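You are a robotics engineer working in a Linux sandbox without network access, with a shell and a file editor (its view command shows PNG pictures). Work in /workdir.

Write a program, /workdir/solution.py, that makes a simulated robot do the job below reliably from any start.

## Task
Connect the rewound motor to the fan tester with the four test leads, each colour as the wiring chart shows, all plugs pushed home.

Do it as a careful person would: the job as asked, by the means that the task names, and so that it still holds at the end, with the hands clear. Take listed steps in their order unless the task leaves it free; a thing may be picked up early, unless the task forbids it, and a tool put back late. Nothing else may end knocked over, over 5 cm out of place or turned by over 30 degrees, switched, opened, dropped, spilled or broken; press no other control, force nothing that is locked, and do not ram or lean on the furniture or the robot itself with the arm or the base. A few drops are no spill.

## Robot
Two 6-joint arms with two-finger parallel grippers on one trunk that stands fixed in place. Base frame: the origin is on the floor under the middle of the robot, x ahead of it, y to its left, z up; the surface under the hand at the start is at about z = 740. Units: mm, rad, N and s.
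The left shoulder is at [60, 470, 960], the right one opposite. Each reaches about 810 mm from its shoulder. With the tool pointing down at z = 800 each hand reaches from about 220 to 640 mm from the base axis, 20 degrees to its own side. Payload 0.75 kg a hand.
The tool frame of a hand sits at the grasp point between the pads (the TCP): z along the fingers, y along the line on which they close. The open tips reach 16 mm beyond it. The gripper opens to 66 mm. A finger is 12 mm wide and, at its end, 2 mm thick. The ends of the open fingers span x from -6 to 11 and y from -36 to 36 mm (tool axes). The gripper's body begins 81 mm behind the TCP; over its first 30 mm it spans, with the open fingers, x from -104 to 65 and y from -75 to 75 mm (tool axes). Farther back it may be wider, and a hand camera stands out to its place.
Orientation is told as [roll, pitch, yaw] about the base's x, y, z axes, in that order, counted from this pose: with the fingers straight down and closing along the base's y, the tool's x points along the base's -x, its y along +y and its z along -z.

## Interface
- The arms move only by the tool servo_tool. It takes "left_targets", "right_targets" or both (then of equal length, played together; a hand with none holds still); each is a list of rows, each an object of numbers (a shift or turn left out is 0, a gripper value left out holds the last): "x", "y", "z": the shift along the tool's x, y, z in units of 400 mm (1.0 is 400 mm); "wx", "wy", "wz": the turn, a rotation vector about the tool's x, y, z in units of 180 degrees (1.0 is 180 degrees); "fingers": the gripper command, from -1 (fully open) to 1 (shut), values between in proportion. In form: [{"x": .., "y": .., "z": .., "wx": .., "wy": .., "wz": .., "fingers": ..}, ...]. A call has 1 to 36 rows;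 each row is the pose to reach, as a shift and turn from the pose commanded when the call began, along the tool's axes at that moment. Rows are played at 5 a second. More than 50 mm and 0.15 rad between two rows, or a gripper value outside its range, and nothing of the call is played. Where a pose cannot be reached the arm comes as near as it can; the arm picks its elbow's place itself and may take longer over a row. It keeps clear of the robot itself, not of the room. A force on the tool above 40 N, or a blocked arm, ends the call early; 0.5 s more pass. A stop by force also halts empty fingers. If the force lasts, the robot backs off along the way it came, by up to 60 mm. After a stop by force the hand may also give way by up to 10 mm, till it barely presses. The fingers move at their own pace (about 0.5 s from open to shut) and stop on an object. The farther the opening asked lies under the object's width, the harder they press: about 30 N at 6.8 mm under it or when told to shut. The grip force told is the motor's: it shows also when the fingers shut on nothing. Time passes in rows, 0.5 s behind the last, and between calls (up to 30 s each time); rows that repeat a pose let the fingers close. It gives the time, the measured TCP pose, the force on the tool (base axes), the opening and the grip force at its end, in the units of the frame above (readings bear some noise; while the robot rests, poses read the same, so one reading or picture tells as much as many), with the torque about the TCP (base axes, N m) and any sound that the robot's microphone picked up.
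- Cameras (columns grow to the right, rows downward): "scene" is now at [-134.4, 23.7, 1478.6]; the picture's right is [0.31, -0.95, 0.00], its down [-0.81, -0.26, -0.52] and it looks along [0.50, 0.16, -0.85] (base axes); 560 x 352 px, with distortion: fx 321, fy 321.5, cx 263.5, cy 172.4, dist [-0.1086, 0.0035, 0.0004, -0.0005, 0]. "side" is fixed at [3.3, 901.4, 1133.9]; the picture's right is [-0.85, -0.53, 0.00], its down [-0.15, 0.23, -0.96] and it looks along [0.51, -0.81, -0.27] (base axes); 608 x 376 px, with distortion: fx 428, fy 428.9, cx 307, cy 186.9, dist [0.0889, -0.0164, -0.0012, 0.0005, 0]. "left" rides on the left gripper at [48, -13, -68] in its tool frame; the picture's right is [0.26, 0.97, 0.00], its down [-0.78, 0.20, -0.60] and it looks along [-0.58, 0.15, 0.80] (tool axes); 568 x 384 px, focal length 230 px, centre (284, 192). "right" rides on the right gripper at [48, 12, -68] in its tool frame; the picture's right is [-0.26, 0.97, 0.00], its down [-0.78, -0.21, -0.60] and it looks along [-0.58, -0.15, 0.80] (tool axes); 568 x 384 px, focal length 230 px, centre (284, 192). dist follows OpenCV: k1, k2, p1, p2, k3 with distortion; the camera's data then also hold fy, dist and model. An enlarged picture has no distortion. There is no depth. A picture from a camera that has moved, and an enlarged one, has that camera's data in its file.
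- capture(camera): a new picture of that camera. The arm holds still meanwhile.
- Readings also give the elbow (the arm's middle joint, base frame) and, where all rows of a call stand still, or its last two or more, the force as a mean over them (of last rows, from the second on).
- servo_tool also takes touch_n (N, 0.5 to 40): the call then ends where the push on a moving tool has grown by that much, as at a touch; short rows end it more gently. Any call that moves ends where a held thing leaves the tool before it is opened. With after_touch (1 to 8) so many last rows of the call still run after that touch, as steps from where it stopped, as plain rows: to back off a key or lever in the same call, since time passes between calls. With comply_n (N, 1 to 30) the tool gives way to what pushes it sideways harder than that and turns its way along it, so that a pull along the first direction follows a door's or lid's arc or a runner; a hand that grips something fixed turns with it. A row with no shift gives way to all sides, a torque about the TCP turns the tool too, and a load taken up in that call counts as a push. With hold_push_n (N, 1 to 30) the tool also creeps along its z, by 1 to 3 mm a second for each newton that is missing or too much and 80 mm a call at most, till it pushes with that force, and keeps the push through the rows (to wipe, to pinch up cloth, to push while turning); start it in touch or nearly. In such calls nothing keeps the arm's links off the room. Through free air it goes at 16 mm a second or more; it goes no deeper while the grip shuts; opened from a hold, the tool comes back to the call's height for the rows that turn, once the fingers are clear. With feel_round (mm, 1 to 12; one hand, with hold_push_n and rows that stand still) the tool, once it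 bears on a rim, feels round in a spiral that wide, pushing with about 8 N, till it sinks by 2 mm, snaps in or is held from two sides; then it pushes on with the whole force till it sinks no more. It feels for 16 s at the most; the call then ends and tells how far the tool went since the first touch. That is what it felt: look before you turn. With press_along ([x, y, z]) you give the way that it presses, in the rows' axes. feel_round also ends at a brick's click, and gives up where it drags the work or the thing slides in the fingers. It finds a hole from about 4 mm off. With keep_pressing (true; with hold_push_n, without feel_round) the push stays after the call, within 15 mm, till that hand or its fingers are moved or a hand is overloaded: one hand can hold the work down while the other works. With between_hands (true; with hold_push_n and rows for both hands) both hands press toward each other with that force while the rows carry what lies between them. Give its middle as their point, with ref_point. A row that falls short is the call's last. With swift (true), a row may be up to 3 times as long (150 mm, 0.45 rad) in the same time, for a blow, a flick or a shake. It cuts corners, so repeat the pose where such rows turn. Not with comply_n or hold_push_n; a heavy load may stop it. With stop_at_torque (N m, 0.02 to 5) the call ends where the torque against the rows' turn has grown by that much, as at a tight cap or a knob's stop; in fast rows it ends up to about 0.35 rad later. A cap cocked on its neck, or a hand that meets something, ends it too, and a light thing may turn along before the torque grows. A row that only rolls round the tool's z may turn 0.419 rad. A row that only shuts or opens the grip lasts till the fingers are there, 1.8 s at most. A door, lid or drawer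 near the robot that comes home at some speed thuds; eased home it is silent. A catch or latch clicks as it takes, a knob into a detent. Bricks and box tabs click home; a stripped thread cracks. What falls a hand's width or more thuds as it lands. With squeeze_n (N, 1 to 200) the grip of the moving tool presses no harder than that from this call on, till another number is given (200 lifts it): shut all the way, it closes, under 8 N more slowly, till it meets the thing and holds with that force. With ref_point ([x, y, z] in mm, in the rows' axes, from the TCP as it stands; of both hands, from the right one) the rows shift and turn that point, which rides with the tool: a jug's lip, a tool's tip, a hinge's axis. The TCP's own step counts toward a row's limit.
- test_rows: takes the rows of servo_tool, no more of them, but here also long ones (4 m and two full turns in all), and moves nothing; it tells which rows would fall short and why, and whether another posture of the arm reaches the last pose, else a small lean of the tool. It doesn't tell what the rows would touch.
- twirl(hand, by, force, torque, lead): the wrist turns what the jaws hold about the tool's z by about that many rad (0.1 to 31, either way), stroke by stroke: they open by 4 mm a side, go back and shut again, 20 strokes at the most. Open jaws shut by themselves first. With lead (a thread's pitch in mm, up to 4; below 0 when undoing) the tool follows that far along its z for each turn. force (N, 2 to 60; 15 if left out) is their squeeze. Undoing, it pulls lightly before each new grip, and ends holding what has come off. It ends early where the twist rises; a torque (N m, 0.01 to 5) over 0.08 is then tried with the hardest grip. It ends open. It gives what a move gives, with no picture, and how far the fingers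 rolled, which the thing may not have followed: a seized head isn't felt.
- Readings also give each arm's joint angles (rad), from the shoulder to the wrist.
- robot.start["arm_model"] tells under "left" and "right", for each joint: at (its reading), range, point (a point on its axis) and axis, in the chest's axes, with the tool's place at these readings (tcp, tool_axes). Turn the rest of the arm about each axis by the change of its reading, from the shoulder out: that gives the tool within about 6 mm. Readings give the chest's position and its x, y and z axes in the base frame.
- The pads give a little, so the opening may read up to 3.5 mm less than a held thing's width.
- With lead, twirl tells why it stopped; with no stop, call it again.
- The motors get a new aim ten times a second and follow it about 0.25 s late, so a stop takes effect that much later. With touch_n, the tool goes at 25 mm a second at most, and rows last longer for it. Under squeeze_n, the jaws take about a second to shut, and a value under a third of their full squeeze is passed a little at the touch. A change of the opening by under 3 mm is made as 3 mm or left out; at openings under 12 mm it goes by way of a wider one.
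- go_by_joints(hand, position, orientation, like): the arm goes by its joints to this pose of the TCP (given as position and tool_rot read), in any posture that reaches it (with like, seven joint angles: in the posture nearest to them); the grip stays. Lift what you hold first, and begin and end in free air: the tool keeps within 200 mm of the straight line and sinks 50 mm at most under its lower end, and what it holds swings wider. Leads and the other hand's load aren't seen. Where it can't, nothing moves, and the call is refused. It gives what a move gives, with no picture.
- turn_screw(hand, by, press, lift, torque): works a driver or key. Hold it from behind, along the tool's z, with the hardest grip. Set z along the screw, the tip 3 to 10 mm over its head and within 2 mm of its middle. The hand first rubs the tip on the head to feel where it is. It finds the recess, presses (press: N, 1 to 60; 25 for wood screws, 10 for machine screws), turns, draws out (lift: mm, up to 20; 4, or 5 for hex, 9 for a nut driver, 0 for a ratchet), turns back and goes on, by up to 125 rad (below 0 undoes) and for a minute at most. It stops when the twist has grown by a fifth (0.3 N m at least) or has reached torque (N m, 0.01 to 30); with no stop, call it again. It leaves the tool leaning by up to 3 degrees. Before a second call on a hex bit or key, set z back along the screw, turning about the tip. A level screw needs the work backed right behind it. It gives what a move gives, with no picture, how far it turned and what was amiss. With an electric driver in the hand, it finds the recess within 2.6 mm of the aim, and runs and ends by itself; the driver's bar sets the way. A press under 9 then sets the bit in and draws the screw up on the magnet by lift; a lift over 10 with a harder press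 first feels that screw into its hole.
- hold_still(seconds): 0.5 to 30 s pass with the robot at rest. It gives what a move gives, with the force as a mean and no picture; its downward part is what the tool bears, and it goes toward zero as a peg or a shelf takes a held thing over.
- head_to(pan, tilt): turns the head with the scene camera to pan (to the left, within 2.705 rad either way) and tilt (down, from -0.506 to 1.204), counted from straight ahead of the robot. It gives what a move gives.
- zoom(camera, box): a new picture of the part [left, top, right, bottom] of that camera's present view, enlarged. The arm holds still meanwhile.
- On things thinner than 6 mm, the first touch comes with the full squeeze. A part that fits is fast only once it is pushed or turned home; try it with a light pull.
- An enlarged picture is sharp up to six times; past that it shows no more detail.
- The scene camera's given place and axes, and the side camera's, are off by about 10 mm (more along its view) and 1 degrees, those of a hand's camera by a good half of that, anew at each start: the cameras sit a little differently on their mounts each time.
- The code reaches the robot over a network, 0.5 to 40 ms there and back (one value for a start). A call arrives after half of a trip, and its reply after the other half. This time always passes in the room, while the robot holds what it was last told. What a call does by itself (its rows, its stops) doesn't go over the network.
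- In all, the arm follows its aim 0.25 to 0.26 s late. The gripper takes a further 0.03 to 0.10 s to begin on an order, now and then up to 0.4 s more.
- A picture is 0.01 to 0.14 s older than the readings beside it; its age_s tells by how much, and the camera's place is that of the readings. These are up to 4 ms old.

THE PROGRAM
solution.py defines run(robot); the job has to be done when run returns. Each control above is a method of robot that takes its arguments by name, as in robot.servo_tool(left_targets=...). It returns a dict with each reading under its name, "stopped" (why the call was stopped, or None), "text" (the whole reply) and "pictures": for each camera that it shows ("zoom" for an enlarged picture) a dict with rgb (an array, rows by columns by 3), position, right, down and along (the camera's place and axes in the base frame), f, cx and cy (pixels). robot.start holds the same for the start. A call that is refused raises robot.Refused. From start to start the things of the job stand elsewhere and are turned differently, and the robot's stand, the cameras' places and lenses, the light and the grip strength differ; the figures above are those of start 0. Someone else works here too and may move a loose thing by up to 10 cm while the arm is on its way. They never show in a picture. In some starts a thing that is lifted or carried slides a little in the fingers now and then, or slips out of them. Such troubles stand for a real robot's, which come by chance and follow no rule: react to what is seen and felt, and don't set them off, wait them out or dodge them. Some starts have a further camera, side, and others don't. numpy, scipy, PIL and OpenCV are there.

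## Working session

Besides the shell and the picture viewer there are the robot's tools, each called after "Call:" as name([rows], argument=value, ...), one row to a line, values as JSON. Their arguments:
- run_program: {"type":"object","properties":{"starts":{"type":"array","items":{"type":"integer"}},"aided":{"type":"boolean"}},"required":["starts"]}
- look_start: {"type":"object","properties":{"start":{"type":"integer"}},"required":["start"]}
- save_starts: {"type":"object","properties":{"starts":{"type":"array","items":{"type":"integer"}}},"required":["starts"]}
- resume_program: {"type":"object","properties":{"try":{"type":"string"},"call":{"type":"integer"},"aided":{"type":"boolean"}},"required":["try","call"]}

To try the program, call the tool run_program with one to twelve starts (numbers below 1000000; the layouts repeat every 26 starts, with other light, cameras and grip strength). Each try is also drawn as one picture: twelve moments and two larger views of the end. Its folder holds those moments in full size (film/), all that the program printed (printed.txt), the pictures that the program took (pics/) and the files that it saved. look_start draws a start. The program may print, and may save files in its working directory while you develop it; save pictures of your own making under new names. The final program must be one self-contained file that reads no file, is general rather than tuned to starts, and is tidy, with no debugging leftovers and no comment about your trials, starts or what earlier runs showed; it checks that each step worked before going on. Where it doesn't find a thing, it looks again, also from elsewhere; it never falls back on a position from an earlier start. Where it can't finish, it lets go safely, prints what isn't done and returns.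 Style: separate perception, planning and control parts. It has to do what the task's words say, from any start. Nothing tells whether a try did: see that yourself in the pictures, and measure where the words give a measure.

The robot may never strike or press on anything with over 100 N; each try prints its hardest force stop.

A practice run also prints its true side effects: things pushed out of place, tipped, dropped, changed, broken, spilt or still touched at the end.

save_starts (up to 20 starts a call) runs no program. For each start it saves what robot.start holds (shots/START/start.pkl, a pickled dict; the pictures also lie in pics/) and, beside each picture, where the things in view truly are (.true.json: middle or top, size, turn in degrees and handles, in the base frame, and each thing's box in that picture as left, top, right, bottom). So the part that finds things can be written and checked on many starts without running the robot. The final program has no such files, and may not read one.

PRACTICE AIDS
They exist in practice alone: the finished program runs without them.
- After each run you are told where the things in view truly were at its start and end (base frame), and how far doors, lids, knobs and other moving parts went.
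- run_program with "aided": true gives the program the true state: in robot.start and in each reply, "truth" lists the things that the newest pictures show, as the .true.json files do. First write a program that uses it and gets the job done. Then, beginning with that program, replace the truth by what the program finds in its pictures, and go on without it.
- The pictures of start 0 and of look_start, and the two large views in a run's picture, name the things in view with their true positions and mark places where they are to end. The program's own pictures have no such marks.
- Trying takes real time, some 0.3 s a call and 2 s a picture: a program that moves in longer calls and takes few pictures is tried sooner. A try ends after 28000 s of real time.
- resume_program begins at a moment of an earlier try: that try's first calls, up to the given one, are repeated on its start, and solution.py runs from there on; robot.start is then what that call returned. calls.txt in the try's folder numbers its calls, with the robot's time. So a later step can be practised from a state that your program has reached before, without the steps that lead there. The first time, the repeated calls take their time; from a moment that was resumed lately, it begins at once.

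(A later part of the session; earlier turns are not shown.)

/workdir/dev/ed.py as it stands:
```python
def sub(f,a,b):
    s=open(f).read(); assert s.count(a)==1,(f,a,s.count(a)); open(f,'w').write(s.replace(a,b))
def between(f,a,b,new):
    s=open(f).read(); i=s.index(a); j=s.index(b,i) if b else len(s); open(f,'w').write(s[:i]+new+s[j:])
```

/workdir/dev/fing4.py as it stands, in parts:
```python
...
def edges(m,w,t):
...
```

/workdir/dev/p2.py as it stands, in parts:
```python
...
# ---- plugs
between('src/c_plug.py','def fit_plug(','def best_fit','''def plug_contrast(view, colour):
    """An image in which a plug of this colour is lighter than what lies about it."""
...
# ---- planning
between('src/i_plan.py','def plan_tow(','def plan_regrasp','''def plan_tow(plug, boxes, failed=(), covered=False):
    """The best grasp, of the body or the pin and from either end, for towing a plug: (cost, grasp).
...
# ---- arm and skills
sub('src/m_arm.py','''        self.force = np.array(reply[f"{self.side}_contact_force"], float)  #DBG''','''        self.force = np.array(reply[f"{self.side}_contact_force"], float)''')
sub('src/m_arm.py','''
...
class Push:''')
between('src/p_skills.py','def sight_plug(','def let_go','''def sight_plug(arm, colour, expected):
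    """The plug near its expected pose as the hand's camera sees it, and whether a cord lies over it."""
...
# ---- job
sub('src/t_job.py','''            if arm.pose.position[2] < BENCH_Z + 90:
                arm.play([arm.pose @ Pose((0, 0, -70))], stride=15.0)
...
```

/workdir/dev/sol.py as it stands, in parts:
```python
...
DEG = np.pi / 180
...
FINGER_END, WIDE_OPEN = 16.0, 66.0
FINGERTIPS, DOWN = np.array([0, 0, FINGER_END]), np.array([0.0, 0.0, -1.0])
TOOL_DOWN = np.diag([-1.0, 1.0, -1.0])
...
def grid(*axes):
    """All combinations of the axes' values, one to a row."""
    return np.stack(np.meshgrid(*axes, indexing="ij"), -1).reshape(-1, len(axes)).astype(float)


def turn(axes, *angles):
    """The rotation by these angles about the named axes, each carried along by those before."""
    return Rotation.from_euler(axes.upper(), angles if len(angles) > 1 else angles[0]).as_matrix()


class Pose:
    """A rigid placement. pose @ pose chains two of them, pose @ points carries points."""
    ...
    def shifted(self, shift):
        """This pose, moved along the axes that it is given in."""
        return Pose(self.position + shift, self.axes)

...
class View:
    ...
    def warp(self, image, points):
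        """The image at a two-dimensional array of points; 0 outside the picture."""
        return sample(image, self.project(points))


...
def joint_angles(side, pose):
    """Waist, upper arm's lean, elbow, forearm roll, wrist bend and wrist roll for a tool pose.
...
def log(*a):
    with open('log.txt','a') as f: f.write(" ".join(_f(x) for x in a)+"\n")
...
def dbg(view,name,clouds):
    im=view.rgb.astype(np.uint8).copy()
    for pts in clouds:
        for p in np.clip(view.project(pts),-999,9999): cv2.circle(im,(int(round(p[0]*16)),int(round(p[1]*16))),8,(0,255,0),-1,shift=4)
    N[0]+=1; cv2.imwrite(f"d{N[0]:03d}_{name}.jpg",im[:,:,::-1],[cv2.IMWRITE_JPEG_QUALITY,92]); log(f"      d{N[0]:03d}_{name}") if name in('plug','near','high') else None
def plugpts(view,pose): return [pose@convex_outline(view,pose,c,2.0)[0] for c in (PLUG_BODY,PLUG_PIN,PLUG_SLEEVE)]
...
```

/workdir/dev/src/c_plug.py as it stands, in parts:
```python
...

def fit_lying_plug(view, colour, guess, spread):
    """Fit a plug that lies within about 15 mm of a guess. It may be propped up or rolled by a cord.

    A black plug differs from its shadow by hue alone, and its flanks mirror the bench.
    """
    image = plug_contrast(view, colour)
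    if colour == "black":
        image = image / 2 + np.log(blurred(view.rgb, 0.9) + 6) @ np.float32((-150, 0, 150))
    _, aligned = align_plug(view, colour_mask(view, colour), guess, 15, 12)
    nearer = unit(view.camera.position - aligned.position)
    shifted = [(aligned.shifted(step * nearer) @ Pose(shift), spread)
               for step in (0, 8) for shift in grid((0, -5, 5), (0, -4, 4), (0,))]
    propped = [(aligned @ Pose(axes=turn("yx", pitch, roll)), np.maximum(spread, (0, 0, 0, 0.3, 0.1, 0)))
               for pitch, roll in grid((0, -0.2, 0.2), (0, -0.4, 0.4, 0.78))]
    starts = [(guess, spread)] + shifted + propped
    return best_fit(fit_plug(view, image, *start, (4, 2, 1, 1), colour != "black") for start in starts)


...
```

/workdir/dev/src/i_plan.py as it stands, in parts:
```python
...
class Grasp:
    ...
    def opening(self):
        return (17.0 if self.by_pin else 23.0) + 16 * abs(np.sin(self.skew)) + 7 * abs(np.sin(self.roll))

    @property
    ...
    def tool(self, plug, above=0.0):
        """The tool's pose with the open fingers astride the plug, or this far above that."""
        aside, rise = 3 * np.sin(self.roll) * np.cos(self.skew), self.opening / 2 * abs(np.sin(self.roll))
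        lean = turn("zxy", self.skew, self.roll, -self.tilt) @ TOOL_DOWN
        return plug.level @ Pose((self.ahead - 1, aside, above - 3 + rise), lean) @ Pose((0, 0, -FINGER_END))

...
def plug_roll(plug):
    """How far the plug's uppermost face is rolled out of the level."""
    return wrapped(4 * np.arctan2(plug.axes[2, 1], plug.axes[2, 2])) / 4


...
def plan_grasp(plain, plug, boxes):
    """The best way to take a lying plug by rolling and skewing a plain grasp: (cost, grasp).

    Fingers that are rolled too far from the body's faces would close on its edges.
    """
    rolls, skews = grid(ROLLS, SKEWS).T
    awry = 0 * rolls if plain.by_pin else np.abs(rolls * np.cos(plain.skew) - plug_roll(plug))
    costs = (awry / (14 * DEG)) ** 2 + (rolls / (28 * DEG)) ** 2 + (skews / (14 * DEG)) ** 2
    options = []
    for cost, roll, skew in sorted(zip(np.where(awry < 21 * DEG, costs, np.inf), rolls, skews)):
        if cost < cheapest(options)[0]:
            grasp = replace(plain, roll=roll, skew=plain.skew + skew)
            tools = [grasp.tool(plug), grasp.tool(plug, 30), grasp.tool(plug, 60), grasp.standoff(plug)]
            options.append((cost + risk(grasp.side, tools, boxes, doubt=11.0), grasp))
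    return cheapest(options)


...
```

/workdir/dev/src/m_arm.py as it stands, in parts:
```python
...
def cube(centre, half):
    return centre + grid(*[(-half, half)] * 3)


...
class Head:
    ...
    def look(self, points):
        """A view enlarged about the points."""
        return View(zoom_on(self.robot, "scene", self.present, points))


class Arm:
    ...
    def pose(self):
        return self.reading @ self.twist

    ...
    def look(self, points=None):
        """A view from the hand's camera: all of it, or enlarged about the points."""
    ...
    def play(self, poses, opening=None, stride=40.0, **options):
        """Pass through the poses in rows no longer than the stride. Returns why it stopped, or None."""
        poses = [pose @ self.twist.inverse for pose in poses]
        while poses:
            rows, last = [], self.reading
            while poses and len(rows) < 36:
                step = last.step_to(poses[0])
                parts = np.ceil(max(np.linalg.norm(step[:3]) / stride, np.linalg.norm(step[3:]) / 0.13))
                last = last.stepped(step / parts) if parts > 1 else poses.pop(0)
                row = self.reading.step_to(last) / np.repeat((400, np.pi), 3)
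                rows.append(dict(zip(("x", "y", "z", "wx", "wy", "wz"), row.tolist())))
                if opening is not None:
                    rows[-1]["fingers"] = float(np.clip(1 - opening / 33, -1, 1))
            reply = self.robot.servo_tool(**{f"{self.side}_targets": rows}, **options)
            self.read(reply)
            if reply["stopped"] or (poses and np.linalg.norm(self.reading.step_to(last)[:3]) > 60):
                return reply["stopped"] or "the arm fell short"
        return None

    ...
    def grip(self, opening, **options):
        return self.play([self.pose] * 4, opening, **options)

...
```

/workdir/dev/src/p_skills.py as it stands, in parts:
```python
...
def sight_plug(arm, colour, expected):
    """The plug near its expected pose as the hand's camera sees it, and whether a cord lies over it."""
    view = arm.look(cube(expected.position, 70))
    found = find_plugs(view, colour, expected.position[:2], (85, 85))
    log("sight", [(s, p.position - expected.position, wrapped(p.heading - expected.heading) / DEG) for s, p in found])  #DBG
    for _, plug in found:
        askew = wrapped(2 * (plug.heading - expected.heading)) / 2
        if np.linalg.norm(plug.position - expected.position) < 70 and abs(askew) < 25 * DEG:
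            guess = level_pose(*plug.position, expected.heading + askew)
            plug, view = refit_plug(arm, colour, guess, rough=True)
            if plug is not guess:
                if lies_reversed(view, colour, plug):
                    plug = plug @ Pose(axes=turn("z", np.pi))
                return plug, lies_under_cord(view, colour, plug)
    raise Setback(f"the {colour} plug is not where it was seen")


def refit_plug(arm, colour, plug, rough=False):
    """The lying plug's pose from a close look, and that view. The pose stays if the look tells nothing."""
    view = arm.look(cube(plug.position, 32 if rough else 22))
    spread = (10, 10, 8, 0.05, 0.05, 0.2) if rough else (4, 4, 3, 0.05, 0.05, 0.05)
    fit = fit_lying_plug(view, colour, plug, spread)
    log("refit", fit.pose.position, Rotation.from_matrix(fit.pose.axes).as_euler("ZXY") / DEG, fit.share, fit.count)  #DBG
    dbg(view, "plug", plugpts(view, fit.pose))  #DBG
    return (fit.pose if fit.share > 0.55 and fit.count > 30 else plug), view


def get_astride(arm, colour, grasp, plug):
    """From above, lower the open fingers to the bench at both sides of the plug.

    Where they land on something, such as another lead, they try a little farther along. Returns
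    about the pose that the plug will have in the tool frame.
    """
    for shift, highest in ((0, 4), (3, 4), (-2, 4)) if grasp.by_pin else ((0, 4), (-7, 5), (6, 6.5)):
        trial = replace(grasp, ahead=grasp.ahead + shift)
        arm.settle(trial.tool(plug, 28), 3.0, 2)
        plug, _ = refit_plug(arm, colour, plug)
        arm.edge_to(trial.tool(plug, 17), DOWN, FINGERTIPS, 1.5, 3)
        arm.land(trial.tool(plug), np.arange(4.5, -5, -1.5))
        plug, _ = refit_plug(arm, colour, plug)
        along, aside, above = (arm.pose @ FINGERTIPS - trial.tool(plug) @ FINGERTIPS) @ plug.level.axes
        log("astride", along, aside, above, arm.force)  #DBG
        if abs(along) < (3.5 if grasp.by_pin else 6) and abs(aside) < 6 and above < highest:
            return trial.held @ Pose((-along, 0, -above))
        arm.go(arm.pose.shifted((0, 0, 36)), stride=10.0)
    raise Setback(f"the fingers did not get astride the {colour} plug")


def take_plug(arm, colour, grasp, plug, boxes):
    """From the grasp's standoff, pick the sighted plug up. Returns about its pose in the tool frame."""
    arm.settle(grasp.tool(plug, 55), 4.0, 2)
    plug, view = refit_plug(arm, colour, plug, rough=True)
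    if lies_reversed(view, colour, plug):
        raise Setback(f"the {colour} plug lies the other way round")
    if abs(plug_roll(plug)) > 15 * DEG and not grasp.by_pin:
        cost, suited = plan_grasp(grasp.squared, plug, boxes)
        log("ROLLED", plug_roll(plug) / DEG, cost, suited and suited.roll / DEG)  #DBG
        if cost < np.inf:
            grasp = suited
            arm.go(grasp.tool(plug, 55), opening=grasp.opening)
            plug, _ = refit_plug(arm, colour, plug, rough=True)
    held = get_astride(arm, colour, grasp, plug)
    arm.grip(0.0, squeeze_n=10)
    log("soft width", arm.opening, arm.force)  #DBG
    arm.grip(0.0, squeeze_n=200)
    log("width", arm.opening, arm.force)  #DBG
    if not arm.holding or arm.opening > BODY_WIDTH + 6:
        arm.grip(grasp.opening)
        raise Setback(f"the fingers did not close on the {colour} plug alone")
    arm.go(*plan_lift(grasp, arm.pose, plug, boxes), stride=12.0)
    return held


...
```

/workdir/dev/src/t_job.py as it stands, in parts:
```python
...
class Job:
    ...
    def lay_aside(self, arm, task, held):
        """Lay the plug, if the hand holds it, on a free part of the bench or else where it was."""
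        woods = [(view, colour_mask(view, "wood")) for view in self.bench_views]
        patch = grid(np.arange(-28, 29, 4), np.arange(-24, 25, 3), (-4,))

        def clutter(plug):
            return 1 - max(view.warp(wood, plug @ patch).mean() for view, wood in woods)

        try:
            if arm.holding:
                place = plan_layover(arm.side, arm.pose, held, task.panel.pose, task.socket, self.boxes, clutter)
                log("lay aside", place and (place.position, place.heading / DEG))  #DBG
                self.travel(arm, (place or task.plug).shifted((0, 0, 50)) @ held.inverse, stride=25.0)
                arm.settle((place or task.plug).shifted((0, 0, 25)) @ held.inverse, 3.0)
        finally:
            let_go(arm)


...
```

```bash
cd /workdir/dev; cp -r src src_045; cat > p3.py <<'E'
from ed import *
sub('src/m_arm.py','''        """Pass through the poses in rows no longer than the stride. Returns why it stopped, or None."""''',
'''        """Pass through the poses in rows no longer than the stride. Returns why it stopped, or None.

        Rows are shorter where the arm is nearly straight, since a fast elbow reads as a force there.
        """''')
sub('src/m_arm.py','''                parts = np.ceil(max(np.linalg.norm(step[:3]) / stride, np.linalg.norm(step[3:]) / 0.13))
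''','''                bend = abs(joint_angles(self.side, poses[0])[2] - joint_angles(self.side, last)[2])
                parts = np.ceil(max(np.linalg.norm(step[:3]) / stride, np.linalg.norm(step[3:]) / 0.13, bend / 0.1))
''')
sub('src/c_plug.py','''def fit_lying_plug(view, colour, guess, spread):
    """Fit a plug that lies within about 15 mm of a guess. It may be propped up or rolled by a cord.''',
'''def fit_lying_plug(view, colour, guess, spread, reach=15):
    """Fit a plug that lies within a reach of a guess. It may be propped up or rolled by a cord.''')
sub('src/c_plug.py','guess, 15, 12)','guess, reach, 12)')
between('src/p_skills.py','def refit_plug(','def get_astride(','''def refit_plug(arm, colour, plug, rough=False):
    """The lying plug's pose from a close look, and that view. The pose stays if the look tells nothing."""
    spread = (10, 10, 8, 0.05, 0.05, 0.2) if rough else (4, 4, 3, 0.05, 0.05, 0.05)
    for reach, window in ((15, 32), (36, 52)) if rough else ((15, 22),):
        view = arm.look(cube(plug.position, window))
        fit = fit_lying_plug(view, colour, plug, spread, reach)
        log("refit", fit.pose.position, Rotation.from_matrix(fit.pose.axes).as_euler("ZXY") / DEG, fit.share, fit.count)  #DBG
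        dbg(view, "plug", plugpts(view, fit.pose))  #DBG
        if fit.share > 0.55 and fit.count > 30:
            return fit.pose, view
    return plug, view


''')
sub('src/p_skills.py','cube(expected.position, 70))','cube(expected.position, 75))')
sub('src/p_skills.py','(85, 85))','(100, 100))')
sub('src/p_skills.py','expected.position) < 70 and','expected.position) < 85 and')
sub('src/p_skills.py','''    arm.grip(0.0, squeeze_n=10)
''','''    arm.play([arm.pose.shifted(0.7 * grasp.rise * grasp.by_pin * DOWN)] * 4, 0.0, squeeze_n=10)
''')
sub('src/i_plan.py','''        return (17.0 if self.by_pin else 23.0) + 16 * abs(np.sin(self.skew)) + 7 * abs(np.sin(self.roll))
''','''        skew, roll = np.abs(np.sin((self.skew, self.roll)))
        return 16 + 10 * skew if self.by_pin else 23 + 16 * skew + 7 * roll

    @property
    def rise(self):
        """How much higher the middle between the open fingertips is than the lower one."""
        return self.opening / 2 * abs(np.sin(self.roll))
''')
sub('src/i_plan.py','''        aside, rise = 3 * np.sin(self.roll) * np.cos(self.skew), self.opening / 2 * abs(np.sin(self.roll))
        lean = turn("zxy", self.skew, self.roll, -self.tilt) @ TOOL_DOWN
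        return plug.level @ Pose((self.ahead - 1, aside, above - 3 + rise), lean) @ Pose((0, 0, -FINGER_END))''',
'''        tips = (self.ahead - 1, 3 * np.sin(self.roll) * np.cos(self.skew), above - 3 + self.rise)
        lean = turn("zxy", self.skew, self.roll, -self.tilt) @ TOOL_DOWN
        return plug.level @ Pose(tips, lean) @ Pose((0, 0, -FINGER_END))''')
sub('src/i_plan.py','''    Fingers that are rolled too far from the body's faces would close on its edges.''','''    Fingers that are rolled too far would close on the body's edges, or over the pin.''')
sub('src/i_plan.py','awry = 0 * rolls if plain.by_pin else np.abs(rolls * np.cos(plain.skew) - plug_roll(plug))',
'awry = np.abs(0.55 * rolls if plain.by_pin else rolls * np.cos(plain.skew) - plug_roll(plug))')
sub('src/t_job.py','''        patch = grid(np.arange(-28, 29, 4), np.arange(-24, 25, 3), (-4,))

        def clutter(plug):
            return 1 - max(view.warp(wood, plug @ patch).mean() for view, wood in woods)
''','''        patch, brink = grid(np.arange(-28, 29, 4), np.arange(-24, 25, 3), (-4,)), grid((-65,), range(-40, 41, 4), (-6,))

        def bare(points):
            return max(view.warp(wood, points).mean() for view, wood in woods)

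        def clutter(plug):
            return 1 - bare(plug @ patch) * (1.0 if bare(plug.position + brink) > 0.4 else 0.6)
''')
E
python3 p3.py; cat ed.py; ./build.sh; python3 -c "import sol"; grep -n "def refit_plug" -A16 src/p_skills.py | head -30
```

```text
def sub(f,a,b):
    s=open(f).read(); assert s.count(a)==1,(f,a,s.count(a)); open(f,'w').write(s.replace(a,b))
def between(f,a,b,new):
    s=open(f).read(); i=s.index(a); j=s.index(b,i) if b else len(s); open(f,'w').write(s[:i]+new+s[j:])
27:def refit_plug(arm, colour, plug, rough=False):
28-    """The lying plug's pose from a close look, and that view. The pose stays if the look tells nothing."""
29-    spread = (10, 10, 8, 0.05, 0.05, 0.2) if rough else (4, 4, 3, 0.05, 0.05, 0.05)
30-    for reach, window in ((15, 32), (36, 52)) if rough else ((15, 22),):
31-        view = arm.look(cube(plug.position, window))
32-        fit = fit_lying_plug(view, colour, plug, spread, reach)
33-        log("refit", fit.pose.position, Rotation.from_matrix(fit.pose.axes).as_euler("ZXY") / DEG, fit.share, fit.count)  #DBG
34-        dbg(view, "plug", plugpts(view, fit.pose))  #DBG
35-        if fit.share > 0.55 and fit.count > 30:
36-            return fit.pose, view
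37-    return plug, view
38-
39-
40-def get_astride(arm, colour, grasp, plug):
41-    """From above, lower the open fingers to the bench at both sides of the plug.
42-
43-    Where they land on something, such as another lead, they try a little farther along. Returns
```

Call:
run_program(starts=[13,14,15,16,17,18,19])

```text
start 13: the program ran to its end; ended at 756 s after 528 calls; force stops 0; side effects: none; picture: runs/048_start13/film.png
truly, at the start (base frame, mm): yellow test lead middle [346.0, 61.0, 743.0]; yellow test plug middle [338.0, 332.0, 746.0], turned -24.0 degrees; yellow test plug middle [354.0, -211.0, 746.0], turned -31.0 degrees; black test lead middle [415.0, 13.0, 743.0]; black test plug middle [391.0, 268.0, 746.0], turned -51.0 degrees; black test plug middle [405.0, -239.0, 746.0], turned 48.0 degrees; red test lead middle [420.0, 101.0, 743.0]; red test plug middle [440.0, 371.0, 746.0], turned -106.0 degrees; red test plug middle [416.0, -165.0, 751.0], turned 146.0 degrees; blue test lead middle [495.0, 84.0, 743.0]; blue test plug middle [525.0, 343.0, 746.0], turned -158.0 degrees; blue test plug middle [469.0, -174.0, 746.0], turned -24.0 degrees; fan tester middle [586.0, -82.0, 815.0], turned -96.0 degrees; rewound motor middle [608.0, 168.0, 805.0], turned -93.0 degrees
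truly, at the end (base frame, mm): yellow test lead middle [384.0, 37.0, 759.0]; yellow test plug middle [519.0, 104.0, 788.0], turned -95.0 degrees; yellow test plug middle [506.0, -97.0, 788.0], turned -98.0 degrees; black test lead middle [408.0, 84.0, 759.0]; black test plug middle [523.0, 196.0, 788.0], turned -92.0 degrees; black test plug middle [515.0, -5.0, 788.0], turned -97.0 degrees; red test lead middle [413.0, 63.0, 758.0]; red test plug middle [526.0, 242.0, 788.0], turned 86.0 degrees; red test plug middle [501.0, -142.0, 788.0], turned -98.0 degrees; blue test lead middle [390.0, 61.0, 760.0]; blue test plug middle [522.0, 150.0, 788.0], turned -90.0 degrees; blue test plug middle [511.0, -51.0, 788.0], turned -97.0 degrees; knurled thumb screw middle [342.0, -572.0, 757.0], turned -90.0 degrees; knurled thumb screw middle [388.0, -572.0, 757.0], turned -90.0 degrees; cabin fan rotor middle [387.0, -424.0, 754.0], turned -50.0 degrees; cabin fan rear guard middle [570.0, -510.0, 762.0], turned -78.0 degrees
All eight plugs are home, as the wiring chart shows.

start 14: the program ran to its end; ended at 694 s after 497 calls; force stops 0; side effects: none; picture: runs/048_start14/film.png
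truly, at the start (base frame, mm): yellow test lead middle [271.0, 167.0, 743.0]; yellow test plug middle [279.0, 438.0, 746.0], turned -27.0 degrees; yellow test plug middle [262.0, -105.0, 746.0], turned -34.0 degrees; black test lead middle [367.0, 40.0, 744.0]; black test plug middle [354.0, 296.0, 746.0], turned -30.0 degrees; black test plug middle [352.0, -211.0, 746.0], turned 175.0 degrees; red test lead middle [381.0, 137.0, 742.0]; red test plug middle [364.0, 408.0, 746.0], turned -119.0 degrees; red test plug middle [401.0, -131.0, 746.0], turned 46.0 degrees; blue test lead middle [364.0, 52.0, 744.0]; blue test plug middle [420.0, 306.0, 746.0], turned -83.0 degrees; blue test plug middle [316.0, -203.0, 746.0], turned -75.0 degrees; fan tester middle [571.0, -14.0, 815.0], turned -82.0 degrees; rewound motor middle [576.0, 239.0, 805.0], turned -88.0 degrees; cabin fan rotor middle [337.0, -374.0, 754.0], turned -50.0 degrees
truly, at the end (base frame, mm): yellow test lead middle [360.0, 56.0, 761.0]; yellow test plug middle [492.0, 167.0, 788.0], turned -86.0 degrees; yellow test plug middle [496.0, -47.0, 788.0], turned -80.0 degrees; black test lead middle [363.0, 137.0, 760.0]; black test plug middle [489.0, 259.0, 788.0], turned -85.0 degrees; black test plug middle [484.0, 44.0, 788.0], turned 99.0 degrees; red test lead middle [406.0, 100.0, 756.0]; red test plug middle [487.0, 305.0, 788.0], turned -80.0 degrees; red test plug middle [503.0, -93.0, 788.0], turned -84.0 degrees; blue test lead middle [366.0, 97.0, 759.0]; blue test plug middle [491.0, 213.0, 788.0], turned -85.0 degrees; blue test plug middle [490.0, -2.0, 788.0], turned -83.0 degrees; knurled thumb screw middle [338.0, -522.0, 757.0], turned -90.0 degrees; knurled thumb screw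 middle [292.0, -522.0, 757.0], turned -90.0 degrees; cabin fan rotor middle [337.0, -374.0, 754.0], turned -50.0 degrees; cabin fan rear guard middle [520.0, -460.0, 762.0], turned -78.0 degrees
All eight plugs are home, as the wiring chart shows.

start 15: the program ran to its end; ended at 896 s after 615 calls; force stops 0; side effects: none; picture: runs/048_start15/film.png
truly, at the start (base frame, mm): yellow test lead middle [326.0, 161.0, 743.0]; yellow test plug middle [365.0, 430.0, 746.0], turned -4.0 degrees; yellow test plug middle [280.0, -106.0, 746.0], turned -15.0 degrees; black test lead middle [294.0, 82.0, 743.0]; black test plug middle [274.0, 342.0, 746.0], turned 6.0 degrees; black test plug middle [344.0, -173.0, 746.0], turned 177.0 degrees; red test lead middle [373.0, 40.0, 743.0]; red test plug middle [368.0, 313.0, 746.0], turned -121.0 degrees; red test plug middle [381.0, -231.0, 746.0], turned -18.0 degrees; blue test lead middle [429.0, 92.0, 743.0]; blue test plug middle [422.0, 353.0, 746.0], turned -149.0 degrees; blue test plug middle [440.0, -167.0, 746.0], turned -16.0 degrees; fan tester middle [555.0, -73.0, 815.0], turned -98.0 degrees; rewound motor middle [575.0, 176.0, 805.0], turned -96.0 degrees
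truly, at the end (base frame, mm): yellow test lead middle [344.0, 41.0, 759.0]; yellow test plug middle [481.0, 117.0, 788.0], turned -94.0 degrees; yellow test plug middle [473.0, -83.0, 788.0], turned -100.0 degrees; black test lead middle [362.0, 127.0, 762.0]; black test plug middle [492.0, 208.0, 788.0], turned -93.0 degrees; black test plug middle [487.0, 8.0, 788.0], turned 83.0 degrees; red test lead middle [384.0, 73.0, 757.0]; red test plug middle [497.0, 254.0, 788.0], turned -79.0 degrees; red test plug middle [465.0, -128.0, 788.0], turned 83.0 degrees; blue test lead middle [422.0, 74.0, 757.0]; blue test plug middle [487.0, 163.0, 788.0], turned -81.0 degrees; blue test plug middle [481.0, -38.0, 788.0], turned 81.0 degrees; knurled thumb screw middle [338.0, -572.0, 757.0], turned -90.0 degrees; knurled thumb screw middle [292.0, -572.0, 757.0], turned -90.0 degrees; cabin fan rotor middle [337.0, -424.0, 754.0], turned -50.0 degrees; cabin fan rear guard middle [520.0, -510.0, 762.0], turned -78.0 degrees
Setback: the motor's sockets are not where they were seen.
Setback: the black plug does not sit well in the fingers.
All eight plugs are home, as the wiring chart shows.

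start 16: the program ran to its end; ended at 741 s after 515 calls; force stops 0; side effects: none; picture: runs/048_start16/film.png
truly, at the start (base frame, mm): yellow test lead middle [248.0, 92.0, 743.0]; yellow test plug middle [252.0, 364.0, 746.0], turned -26.0 degrees; yellow test plug middle [245.0, -180.0, 746.0], turned -33.0 degrees; black test lead middle [407.0, 56.0, 743.0]; black test plug middle [342.0, 309.0, 746.0], turned 0.0 degrees; black test plug middle [479.0, -192.0, 747.0], turned -72.0 degrees; red test lead middle [462.0, 4.0, 743.0]; red test plug middle [452.0, 277.0, 746.0], turned -122.0 degrees; red test plug middle [474.0, -267.0, 746.0], turned 27.0 degrees; blue test lead middle [357.0, 50.0, 743.0]; blue test plug middle [419.0, 303.0, 746.0], turned 174.0 degrees; blue test plug middle [323.0, -205.0, 746.0], turned -12.0 degrees; fan tester middle [590.0, -26.0, 815.0], turned -94.0 degrees; rewound motor middle [578.0, 211.0, 805.0], turned -92.0 degrees; cabin fan rotor middle [337.0, -374.0, 754.0], turned -50.0 degrees
truly, at the end (base frame, mm): yellow test lead middle [364.0, 63.0, 762.0]; yellow test plug middle [491.0, 145.0, 788.0], turned -91.0 degrees; yellow test plug middle [511.0, -44.0, 788.0], turned -93.0 degrees; black test lead middle [382.0, 162.0, 765.0]; black test plug middle [492.0, 237.0, 788.0], turned 87.0 degrees; black test plug middle [517.0, 48.0, 788.0], turned -94.0 degrees; red test lead middle [401.0, 97.0, 756.0]; red test plug middle [494.0, 283.0, 788.0], turned -90.0 degrees; red test plug middle [506.0, -89.0, 788.0], turned -96.0 degrees; blue test lead middle [375.0, 99.0, 759.0]; blue test plug middle [492.0, 191.0, 788.0], turned -90.0 degrees; blue test plug middle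 [513.0, 2.0, 788.0], turned -94.0 degrees; knurled thumb screw middle [338.0, -522.0, 757.0], turned -90.0 degrees; knurled thumb screw middle [292.0, -522.0, 757.0], turned -90.0 degrees; cabin fan rotor middle [337.0, -374.0, 754.0], turned -50.0 degrees; cabin fan rear guard middle [520.0, -460.0, 762.0], turned -78.0 degrees
All eight plugs are home, as the wiring chart shows.

start 17: the program ran to its end; ended at 724 s after 513 calls; force stops 0; side effects: none; picture: runs/048_start17/film.png
truly, at the start (base frame, mm): yellow test lead middle [342.0, 93.0, 743.0]; yellow test plug middle [336.0, 365.0, 746.0], turned -24.0 degrees; yellow test plug middle [349.0, -178.0, 746.0], turned -31.0 degrees; black test lead middle [383.0, 159.0, 743.0]; black test plug middle [404.0, 419.0, 746.0], turned -101.0 degrees; black test plug middle [364.0, -99.0, 746.0], turned -32.0 degrees; red test lead middle [423.0, 106.0, 743.0]; red test plug middle [438.0, 379.0, 746.0], turned -123.0 degrees; red test plug middle [412.0, -165.0, 746.0], turned -26.0 degrees; blue test lead middle [517.0, 148.0, 743.0]; blue test plug middle [515.0, 409.0, 746.0], turned -151.0 degrees; blue test plug middle [522.0, -111.0, 746.0], turned -17.0 degrees; fan tester middle [622.0, -9.0, 815.0], turned -89.0 degrees; cabin fan rotor middle [387.0, -374.0, 754.0], turned -50.0 degrees
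truly, at the end (base frame, mm): yellow test lead middle [405.0, 83.0, 760.0]; yellow test plug middle [535.0, 177.0, 788.0], turned -94.0 degrees; yellow test plug middle [543.0, -34.0, 788.0], turned -90.0 degrees; black test lead middle [421.0, 176.0, 760.0]; black test plug middle [548.0, 268.0, 788.0], turned -96.0 degrees; black test plug middle [543.0, 58.0, 788.0], turned 92.0 degrees; red test lead middle [456.0, 121.0, 758.0]; red test plug middle [555.0, 314.0, 788.0], turned -96.0 degrees; red test plug middle [545.0, -79.0, 788.0], turned -90.0 degrees; blue test lead middle [450.0, 137.0, 759.0]; blue test plug middle [542.0, 223.0, 788.0], turned -97.0 degrees; blue test plug middle [542.0, 12.0, 788.0], turned 92.0 degrees; knurled thumb screw middle [342.0, -522.0, 757.0], turned -90.0 degrees; knurled thumb screw middle [388.0, -522.0, 757.0], turned -90.0 degrees; cabin fan rotor middle [387.0, -374.0, 754.0], turned -50.0 degrees; cabin fan rear guard middle [570.0, -460.0, 762.0], turned -78.0 degrees
All eight plugs are home, as the wiring chart shows.

start 18: the program ran to its end; ended at 434 s after 233 calls; force stops 0; side effects: none; picture: runs/048_start18/film.png
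truly, at the start (base frame, mm): yellow test lead middle [358.0, 157.0, 743.0]; yellow test plug middle [414.0, 420.0, 746.0], turned -66.0 degrees; yellow test plug middle [307.0, -102.0, 746.0], turned -159.0 degrees; black test lead middle [354.0, 8.0, 743.0]; black test plug middle [411.0, 256.0, 746.0], turned -114.0 degrees; black test plug middle [328.0, -245.0, 746.0], turned -71.0 degrees; red test lead middle [404.0, 12.0, 743.0]; red test plug middle [438.0, 283.0, 746.0], turned -131.0 degrees; red test plug middle [374.0, -257.0, 746.0], turned -23.0 degrees; blue test lead middle [478.0, 15.0, 743.0]; blue test plug middle [482.0, 276.0, 746.0], turned -152.0 degrees; blue test plug middle [477.0, -244.0, 746.0], turned -18.0 degrees; fan tester middle [582.0, -71.0, 815.0], turned -87.0 degrees; rewound motor middle [597.0, 190.0, 805.0], turned -80.0 degrees; cabin fan rotor middle [387.0, -424.0, 754.0], turned -50.0 degrees
truly, at the end (base frame, mm): yellow test lead middle [364.0, 156.0, 743.0]; yellow test plug middle [414.0, 420.0, 746.0], turned -72.0 degrees; yellow test plug middle [308.0, -107.0, 746.0], turned -79.0 degrees; black test lead middle [340.0, 45.0, 746.0]; black test plug middle [379.0, 67.0, 749.0], turned 55.0 degrees; black test plug middle [314.0, -174.0, 746.0], turned -78.0 degrees; red test lead middle [358.0, 40.0, 745.0]; red test plug middle [429.0, 194.0, 747.0], turned -176.0 degrees; red test plug middle [379.0, -205.0, 746.0], turned -15.0 degrees; blue test lead middle [372.0, -20.0, 745.0]; blue test plug middle [372.0, 151.0, 749.0], turned -162.0 degrees; blue test plug middle [478.0, -241.0, 746.0], turned -41.0 degrees; knurled thumb screw middle [342.0, -572.0, 757.0], turned -90.0 degrees; knurled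 thumb screw middle [388.0, -572.0, 757.0], turned -90.0 degrees; cabin fan rotor middle [387.0, -424.0, 754.0], turned -50.0 degrees; cabin fan rear guard middle [570.0, -510.0, 762.0], turned -78.0 degrees
Setback: the motor's sockets are not where they were seen.
Setback: the blue plug is not where it was seen.
Setback: the blue plug is not where it was seen.
Setback: the blue plug is not where it was seen.
Setback: the motor's sockets are not where they were seen.
Setback: the motor's sockets are not where they were seen.
Setback: the motor's sockets are not where they were seen.
Setback: the red plug is not where it was seen.
Setback: the red plug is not where it was seen.
Not done: the black lead is not plugged into the motor.
Not done: the black lead is not plugged into the tester.
Not done: the blue lead is not plugged into the motor.
Not done: the blue lead is not plugged into the tester.
Not done: the yellow lead is not plugged into the motor.
Not done: the yellow lead is not plugged into the tester.
Not done: the red lead is not plugged into the motor.
Not done: the red lead is not plugged into the tester.

start 19: the program ran to its end; ended at 699 s after 475 calls; force stops 0; side effects: none; picture: runs/048_start19/film.png
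truly, at the start (base frame, mm): yellow test lead middle [357.0, 241.0, 743.0]; yellow test plug middle [389.0, 510.0, 746.0], turned -34.0 degrees; yellow test plug middle [319.0, -26.0, 746.0], turned -26.0 degrees; black test lead middle [362.0, 97.0, 743.0]; black test plug middle [386.0, 355.0, 746.0], turned -86.0 degrees; black test plug middle [349.0, -161.0, 746.0], turned -6.0 degrees; red test lead middle [417.0, 203.0, 743.0]; red test plug middle [429.0, 476.0, 746.0], turned -123.0 degrees; red test plug middle [408.0, -67.0, 746.0], turned -26.0 degrees; blue test lead middle [462.0, 105.0, 743.0]; blue test plug middle [467.0, 365.0, 746.0], turned -152.0 degrees; blue test plug middle [461.0, -155.0, 746.0], turned -18.0 degrees; rewound motor middle [618.0, 272.0, 805.0], turned -74.0 degrees; fan tester middle [622.0, 26.0, 815.0], turned -84.0 degrees; cabin fan rotor middle [387.0, -324.0, 754.0], turned -50.0 degrees
truly, at the end (base frame, mm): yellow test lead middle [415.0, 92.0, 762.0]; yellow test plug middle [553.0, 182.0, 788.0], turned -73.0 degrees; yellow test plug middle [546.0, -7.0, 788.0], turned -82.0 degrees; black test lead middle [411.0, 135.0, 763.0]; black test plug middle [529.0, 271.0, 788.0], turned -73.0 degrees; black test plug middle [535.0, 85.0, 788.0], turned 97.0 degrees; red test lead middle [431.0, 116.0, 757.0]; red test plug middle [515.0, 314.0, 788.0], turned -71.0 degrees; red test plug middle [551.0, -52.0, 788.0], turned -84.0 degrees; blue test lead middle [413.0, 119.0, 758.0]; blue test plug middle [541.0, 226.0, 788.0], turned -73.0 degrees; blue test plug middle [540.0, 39.0, 788.0], turned -84.0 degrees; knurled thumb screw middle [342.0, -472.0, 757.0], turned -90.0 degrees; knurled thumb screw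 middle [388.0, -472.0, 757.0], turned -90.0 degrees; cabin fan rotor middle [387.0, -324.0, 754.0], turned -50.0 degrees; cabin fan rear guard middle [570.0, -410.0, 762.0], turned -78.0 degrees
All eight plugs are home, as the wiring chart shows.
```

```bash
cd /workdir/dev; python3 summ.py 048 | cut -c1-260 | grep -v "a([-0-9 ]*) sw1[2-6] w12 i[-0-9]*/12 z[-0-9]* p[-0-9]* e[0-9]([-0-9. ]*)>([-0-9. ]*) SNAP F[0-9] L[0-9]* d1[0-9]$"; cd ../runs/048_start18; grep -v "edge\|land\|^      d\|direction\|cover" log.txt | cut -c1-170 | head -64
```

```text
== 048_start13
  blu/t r t30 r-10 s180 TOW28 @19 a(1 2 2) sw2 w2 lay aside ([ 310.  -110.   746.5] -90.00)
  blu/m l t25 r-20 s-30 @51 a(-1 -0 1) sw12 w12 i5/12 z-1 p6 e11(0.9 0.3)>(7.9 0.9 0.1) SNAP F5 L302 d15
  bla/t r t35 r5 s15 @114 a(-2 2 2) sw12 w12 i10/7 z0 p5 e8(0.5 0.6)>(7.7 -0.4 1.2) SNAP F7 L515 d12
  blu/t r t30 r-5 s0 @411 a(-2 4 2) sw12 w12 i5/12 z-1 p11 e12(0.1 0.3)>(7.6 -0.5 0.8) SNAP F6 L475 d12
  yel/m l t20 r0 s0 @475 a(-4 -2 2) sw13 w12 i0/12 z-1 p2 e5(-0.4 -0.4)>(8.0 0.6 -0.7) SNAP F5 L346 d17 <<All eight plugs are home, as the wiring chart shows.>>
== 048_start14
  red/m l t20 r0 s0 @78 a(2 1 2) sw12 w12 i10/12 z1 p-0 e15(0.6 -0.1)>(5.9 0.2 -0.7) SNAP F6 L181 d14
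  red/t r t25 r5 s0 @144 a(3 0 -1) sw12 w12 i0/12 z1 p4 e20(0.3 0.7)>(5.1 -0.2 -0.1) SNAP F7 L315 d12
  yel/t r t25 r-10 s-15 @438 a(-0 3 3) sw15 w12 i0/12 z-1 p6 e7(0.5 0.5)>(7.6 -0.8 -0.1) SNAP F6 L365 d11 <<All eight plugs are home, as the wiring chart shows.>>
== 048_start15
  blu/t r t30 r-10 s180 TOW28 @21 a(0 1 1) sw3 w2 lay aside ([350.  -10.  746.5] -90.00)
  blu/m l t15 r-15 s-15 @54 a(3 -2 -0) sw12 w12 i-5/12 z1 p-5 z1 p-5 z1 p-5 lay aside ([390.  170.  746.5] -6.29) <<Setback: the motor's sockets are not where they were seen.>>
  blu/t l t30 r0 s15 @261 a(-6 2 3) sw12 w12 i-10/12 z-2 p19 e13(0.4 -0.2)>(7.0 0.2 0.9) NO F9 L468 d18 SNAP F6 L468 d12
  yel/m l t20 r0 s0 @395 a(0 -4 3) sw12 w12 i0/12 z0 p0 z0 p0 z0 p0 e8(0.4 0.3)>(6.7 0.8 -0.3) SNAP F9 L318 d12
  yel/t r t25 r-5 s0 @462 a(-3 -4 0) sw12 w12 i0/12 z-1 p6 e12(-0.8 -0.5)>(5.8 -0.6 0.1) SNAP F9 L444 d16
  bla/m l t20 r20 s15 @533 a(2 -4 2) sw16 w15 lay aside ([330.  210.  746.5] 81.16) <<Setback: the black plug does not sit well in the fingers.>>
  bla/m l t20 r0 s0 @565 a(1 -3 2) sw12 w12 i5/12 z-0 p0 e3(0.0 0.1)>(7.7 0.5 0.2) SNAP F5 L231 d11 <<All eight plugs are home, as the wiring chart shows.>>
== 048_start16
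  bla/t r t15 r-10 s180 TOW0 @18 a(-3 -2 3) sw12 w12 lay aside ([410.   10.  746.5] -74.50)
  red/t r t25 r10 s0 @156 a(-2 0 1) sw12 w12 i0/12 z0 p16 e10(-0.6 -0.3)>(6.9 -0.4 -0.5) SNAP F9 L409 d15
  yel/t r t30 r-10 s-15 @435 a(3 -3 -1) sw12 w12 i10/12 z0 p11 e22(-0.3 0.6)>(7.5 -0.1 -0.5) SNAP F6 L458 d18 <<All eight plugs are home, as the wiring chart shows.>>
== 048_start17
  blu/t r t30 r-10 s180 TOW28 @19 a(1 4 1) sw2 w2 lay aside ([410.   70.  746.5] -88.11)
  blu/t l t35 r0 s0 @101 a(-13 3 5) a(-1 2 2) sw14 w12 i-10/12 z0 p15 z0 p15 e5(0.0 -0.4)>(7.4 -0.9 1.3) SNAP F9 L470 d14
  red/t r t25 r5 s0 @170 a(-4 2 1) sw13 w12 i15/12 z0 p6 e7(0.9 -0.4)>(0.2 0.9 -0.5) e5(-0.2 0.2)>(7.0 -0.6 0.3) SNAP F7 L378 d15
  yel/m l t20 r0 s0 @462 a(3 1 1) sw12 w12 i0/12 z0 p-1 e6(-0.6 -0.5)>(8.3 -0.3 -0.2) SNAP F5 L233 d12 <<All eight plugs are home, as the wiring chart shows.>>
== 048_start18
  blu/m l t25 r-20 s-15 @20 a(-1 -2 2) sw12 w12 i-5/12 z-3 p6 z-3 p6 z-3 p6 lay aside ([370.  110.  746.5] 9.58) <<Setback: the motor's sockets are not where they were seen.>>
  blu/t r t30 r20 s30 @60 <<Setback: the blue plug is not where it was seen.>>
  blu/t r t25 r20 s30 @69 <<Setback: the blue plug is not where it was seen.>>
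  blu/t r t-15 r0 s0 TOW28 @78 <<Setback: the blue plug is not where it was seen.>>
  bla/m l t20 r0 s0 @88 a(0 -2 1) sw13 w12 i-5/12 z0 p0 z0 p0 z0 p0 lay aside ([370.  150.  746.5] 9.78) <<Setback: the motor's sockets are not where they were seen.>>
  blu/m l t20 r0 s0 @128 a(-4 -3 4) a(-4 -5 5) sw13 w12 i-10/12 z-1 p-0 z-1 p-0 z-1 p-0 lay aside ([370.  150.  746.5] 9.43) <<Setback: the motor's sockets are not where they were seen.>>
  red/m l t20 r-10 s0 @180 a(-0 -3 2) sw13 w12 i0/12 z-0 p1 z-0 p1 z-0 p1 lay aside ([430.  190.  746.5] 9.26) <<Setback: the motor's sockets are not where they were seen.>>
  red/m l t20 r0 s0 @219 <<Setback: the red plug is not where it was seen.>>
  red/m l t25 r0 s0 @228 <<Setback: the red plug is not where it was seen.>> <<Not done: the black lead is not plugged into the motor.>> <<Not done: the black lead is not plugged into the tester.>> <<Not done: the blue lead is not plugged into the motor.>> <<N
== 048_start19
  blu/t r t35 r15 s15 @71 a(0 -3 2) sw12 w12 i20/7 z-1 p14 z-1 p14 e6(0.2 0.5)>(7.5 0.7 -0.7) SNAP F5 L448 d14
  bla/t l t35 r0 s15 @284 a(-1 1 3) sw12 w12 i-10/12 z-6 p15 z-6 p15 e4(0.8 -0.4)>(5.5 -0.7 0.7) SNAP F7 L431 d14
  yel/m l t20 r0 s0 @338 a(2 -1 0) sw12 w12 i-20/7 z1 p0 e3(0.4 0.8)>(6.2 -1.4 -0.1) SNAP F5 L413 d13
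  yel/t r t15 r0 s180 TOW0 @386 a(0 -2 1) sw12 w12 lay aside ([410.  -70.  746.5] -90.00)
  yel/t r t35 r15 s15 @416 a(1 -1 3) sw12 w12 i10/12 z-1 p14 e6(-0.3 0.9)>(3.9 0.9 -1.7) SNAP F7 L400 d13 <<All eight plugs are home, as the wiring chart shows.>>
calibrate left 0.96
calibrate right 0.94
panel motor 0.99 [573.6 156.4 788.5] 9.44
panel tester 0.99 [ 562.6 -101.   788.5] 2.14
chart {'motor': {'black': 1, 'blue': 2, 'yellow': 3, 'red': 0}, 'tester': {'black': 0, 'blue': 1, 'yellow': 2, 'red': 3}}
track motor 0 0.99 [ 0. -0.  0.][0. 0. 0.]
track tester 0 0.99 [0. 0. 0.][0. 0. 0.]
lying black ((1.28 [ 367. -271.] -96.00) (1.27 [457.5 235.5] 62.00) (0.82 [288.5 491. ] -91.00) (0.80 [ 412.5 -377.5] -175.00))
lying blue ((1.28 [532.  255.5] 84.00) (1.28 [ 520.5 -273. ] -91.00))
lying yellow ((1.30 [463.5 404. ] 74.50) (1.29 [ 345. -122.] -91.00))
lying red ((1.27 [485.5 262. ] 79.00) (1.27 [ 413.5 -283.5] -91.00))
CHOICE blue motor 0.00 (left 25.00 -20.00 -15.00 0.00 False) call 20
sight ((1.30 [-50.  17.   0.] 7.00))
refit [482.7 275.1 741.3] [91.1 -0.1  1. ] 0.99 163
refit [481.8 274.9 744. ] [91.1 -0.2  1.1] 1.00 171
refit [482.6 274.6 745.2] [91.2 -0.4  0.7] 1.00 158
refit [480.7 275.6 745.1] [91.3 -0.5  0.5] 1.00 138
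astride -1.22 -2.38 1.65 [-10.5   7.5  10.5]
soft width 12.20 [-1.4  1.1  4.5]
width 11.90 [-2.2  1.4  5.5]
held [ 0.1  0.1 -0.8][-0.   1.3 -0. ] abs [ 1.3  0.1 -2.6][-0.   6.3 -0. ] 1.00 60
track motor 0 0.70 [  0. -47.   0.][0. 0. 0.]
words 0.99 0.84 46.00
insertion 1.83 (12.00 -5.00)
lookout 0.35 [-10.2  97.  -18.4][-4.8  0.5 -1.7] 0.24 43
words 0.00 0.00 92.00
lookout 0.36 [-12.   94.  -25.3][-7.5 -1.9 -2.3] 0.22 41
words 0.20 0.16 0.00
lookout 0.32 [-25.9  87.1  -9.2][-2.4 -6.2  1.5] 0.33 51
words 0.00 0.00 92.00
TROUBLE the motor's sockets are not where they were seen call 48
lay aside ([370.  110.  746.5] 9.58)
PRINT Setback: the motor's sockets are not where they were seen.
track motor 0 0.98 [0. 1. 0.][ 0.  0. -0.]
track tester 0 0.99 [0. 0. 0.][0. 0. 0.]
lying black ((1.28 [ 367. -271.] -96.00) (1.27 [457.5 236.5] 65.00) (0.90 [ 277.5 -235.5] -62.50))
lying blue ((1.28 [ 520.5 -273. ] -91.00) (1.26 [415.  99.] 19.00))
lying yellow ((1.30 [463.5 404. ] 74.50) (1.29 [ 345. -122.] -91.00))
lying red ((1.28 [485.5 262. ] 79.00) (1.27 [ 413.5 -283.5] -91.00))
CHOICE blue tester 0.00 (right 30.00 20.00 30.00 0.00 False) call 60
sight ()
TROUBLE the blue plug is not where it was seen call 63
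PRINT Setback: the blue plug is not where it was seen.
track motor 0 0.98 [0. 1. 0.][0. 0. 0.]
track tester 0 0.99 [0. 0. 0.][0. 0. 0.]
lying black ((1.28 [ 367. -271.] -96.00) (1.28 [457.5 236.5] 65.00) (0.90 [ 277.5 -235.5] -62.50) (0.81 [290.5 488.5] -74.00) (0.80 [ 412.5 -377.5] -175.00))
lying blue ((1.28 [ 520.5 -273. ] -91.00) (1.26 [415.  99.] 19.00))
lying yellow ((1.30 [463.5 404. ] 74.50) (1.29 [ 345. -122.] -91.00))
lying red ((1.27 [485.5 263. ] 79.00) (1.27 [ 413.5 -283.5] -91.00))
CHOICE blue tester 0.00 (right 25.00 20.00 30.00 0.00 False) call 69
sight ()
TROUBLE the blue plug is not where it was seen call 72
PRINT Setback: the blue plug is not where it was seen.
track motor 0 0.98 [0. 1. 0.][0. 0. 0.]
track tester 0 0.99 [0. 0. 0.][0. 0. 0.]
lying black ((1.28 [ 367. -272.] -91.00) (1.27 [457.5 236.5] 65.00) (0.90 [ 278.5 -235.5] -58.00) (0.80 [ 414.5 -377.5] -177.50) (0.80 [289.5 492. ] -89.00))
lying blue ((1.28 [ 520.5 -273. ] -91.00) (1.26 [415.  99.] 19.00))
lying yellow ((1.30 [463.5 404. ] 74.50) (1.29 [ 345. -122.] -91.00))
lying red ((1.28 [485.5 262. ] 79.00) (1.27 [ 413.5 -283.5] -91.00))
CHOICE blue tester 0.00 (right -15.00 0.00 0.00 28.00 True) call 78
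sight ()
TROUBLE the blue plug is not where it was seen call 81
PRINT Setback: the blue plug is not where it was seen.
track motor 0 0.98 [0. 1. 0.][0. 0. 0.]
```

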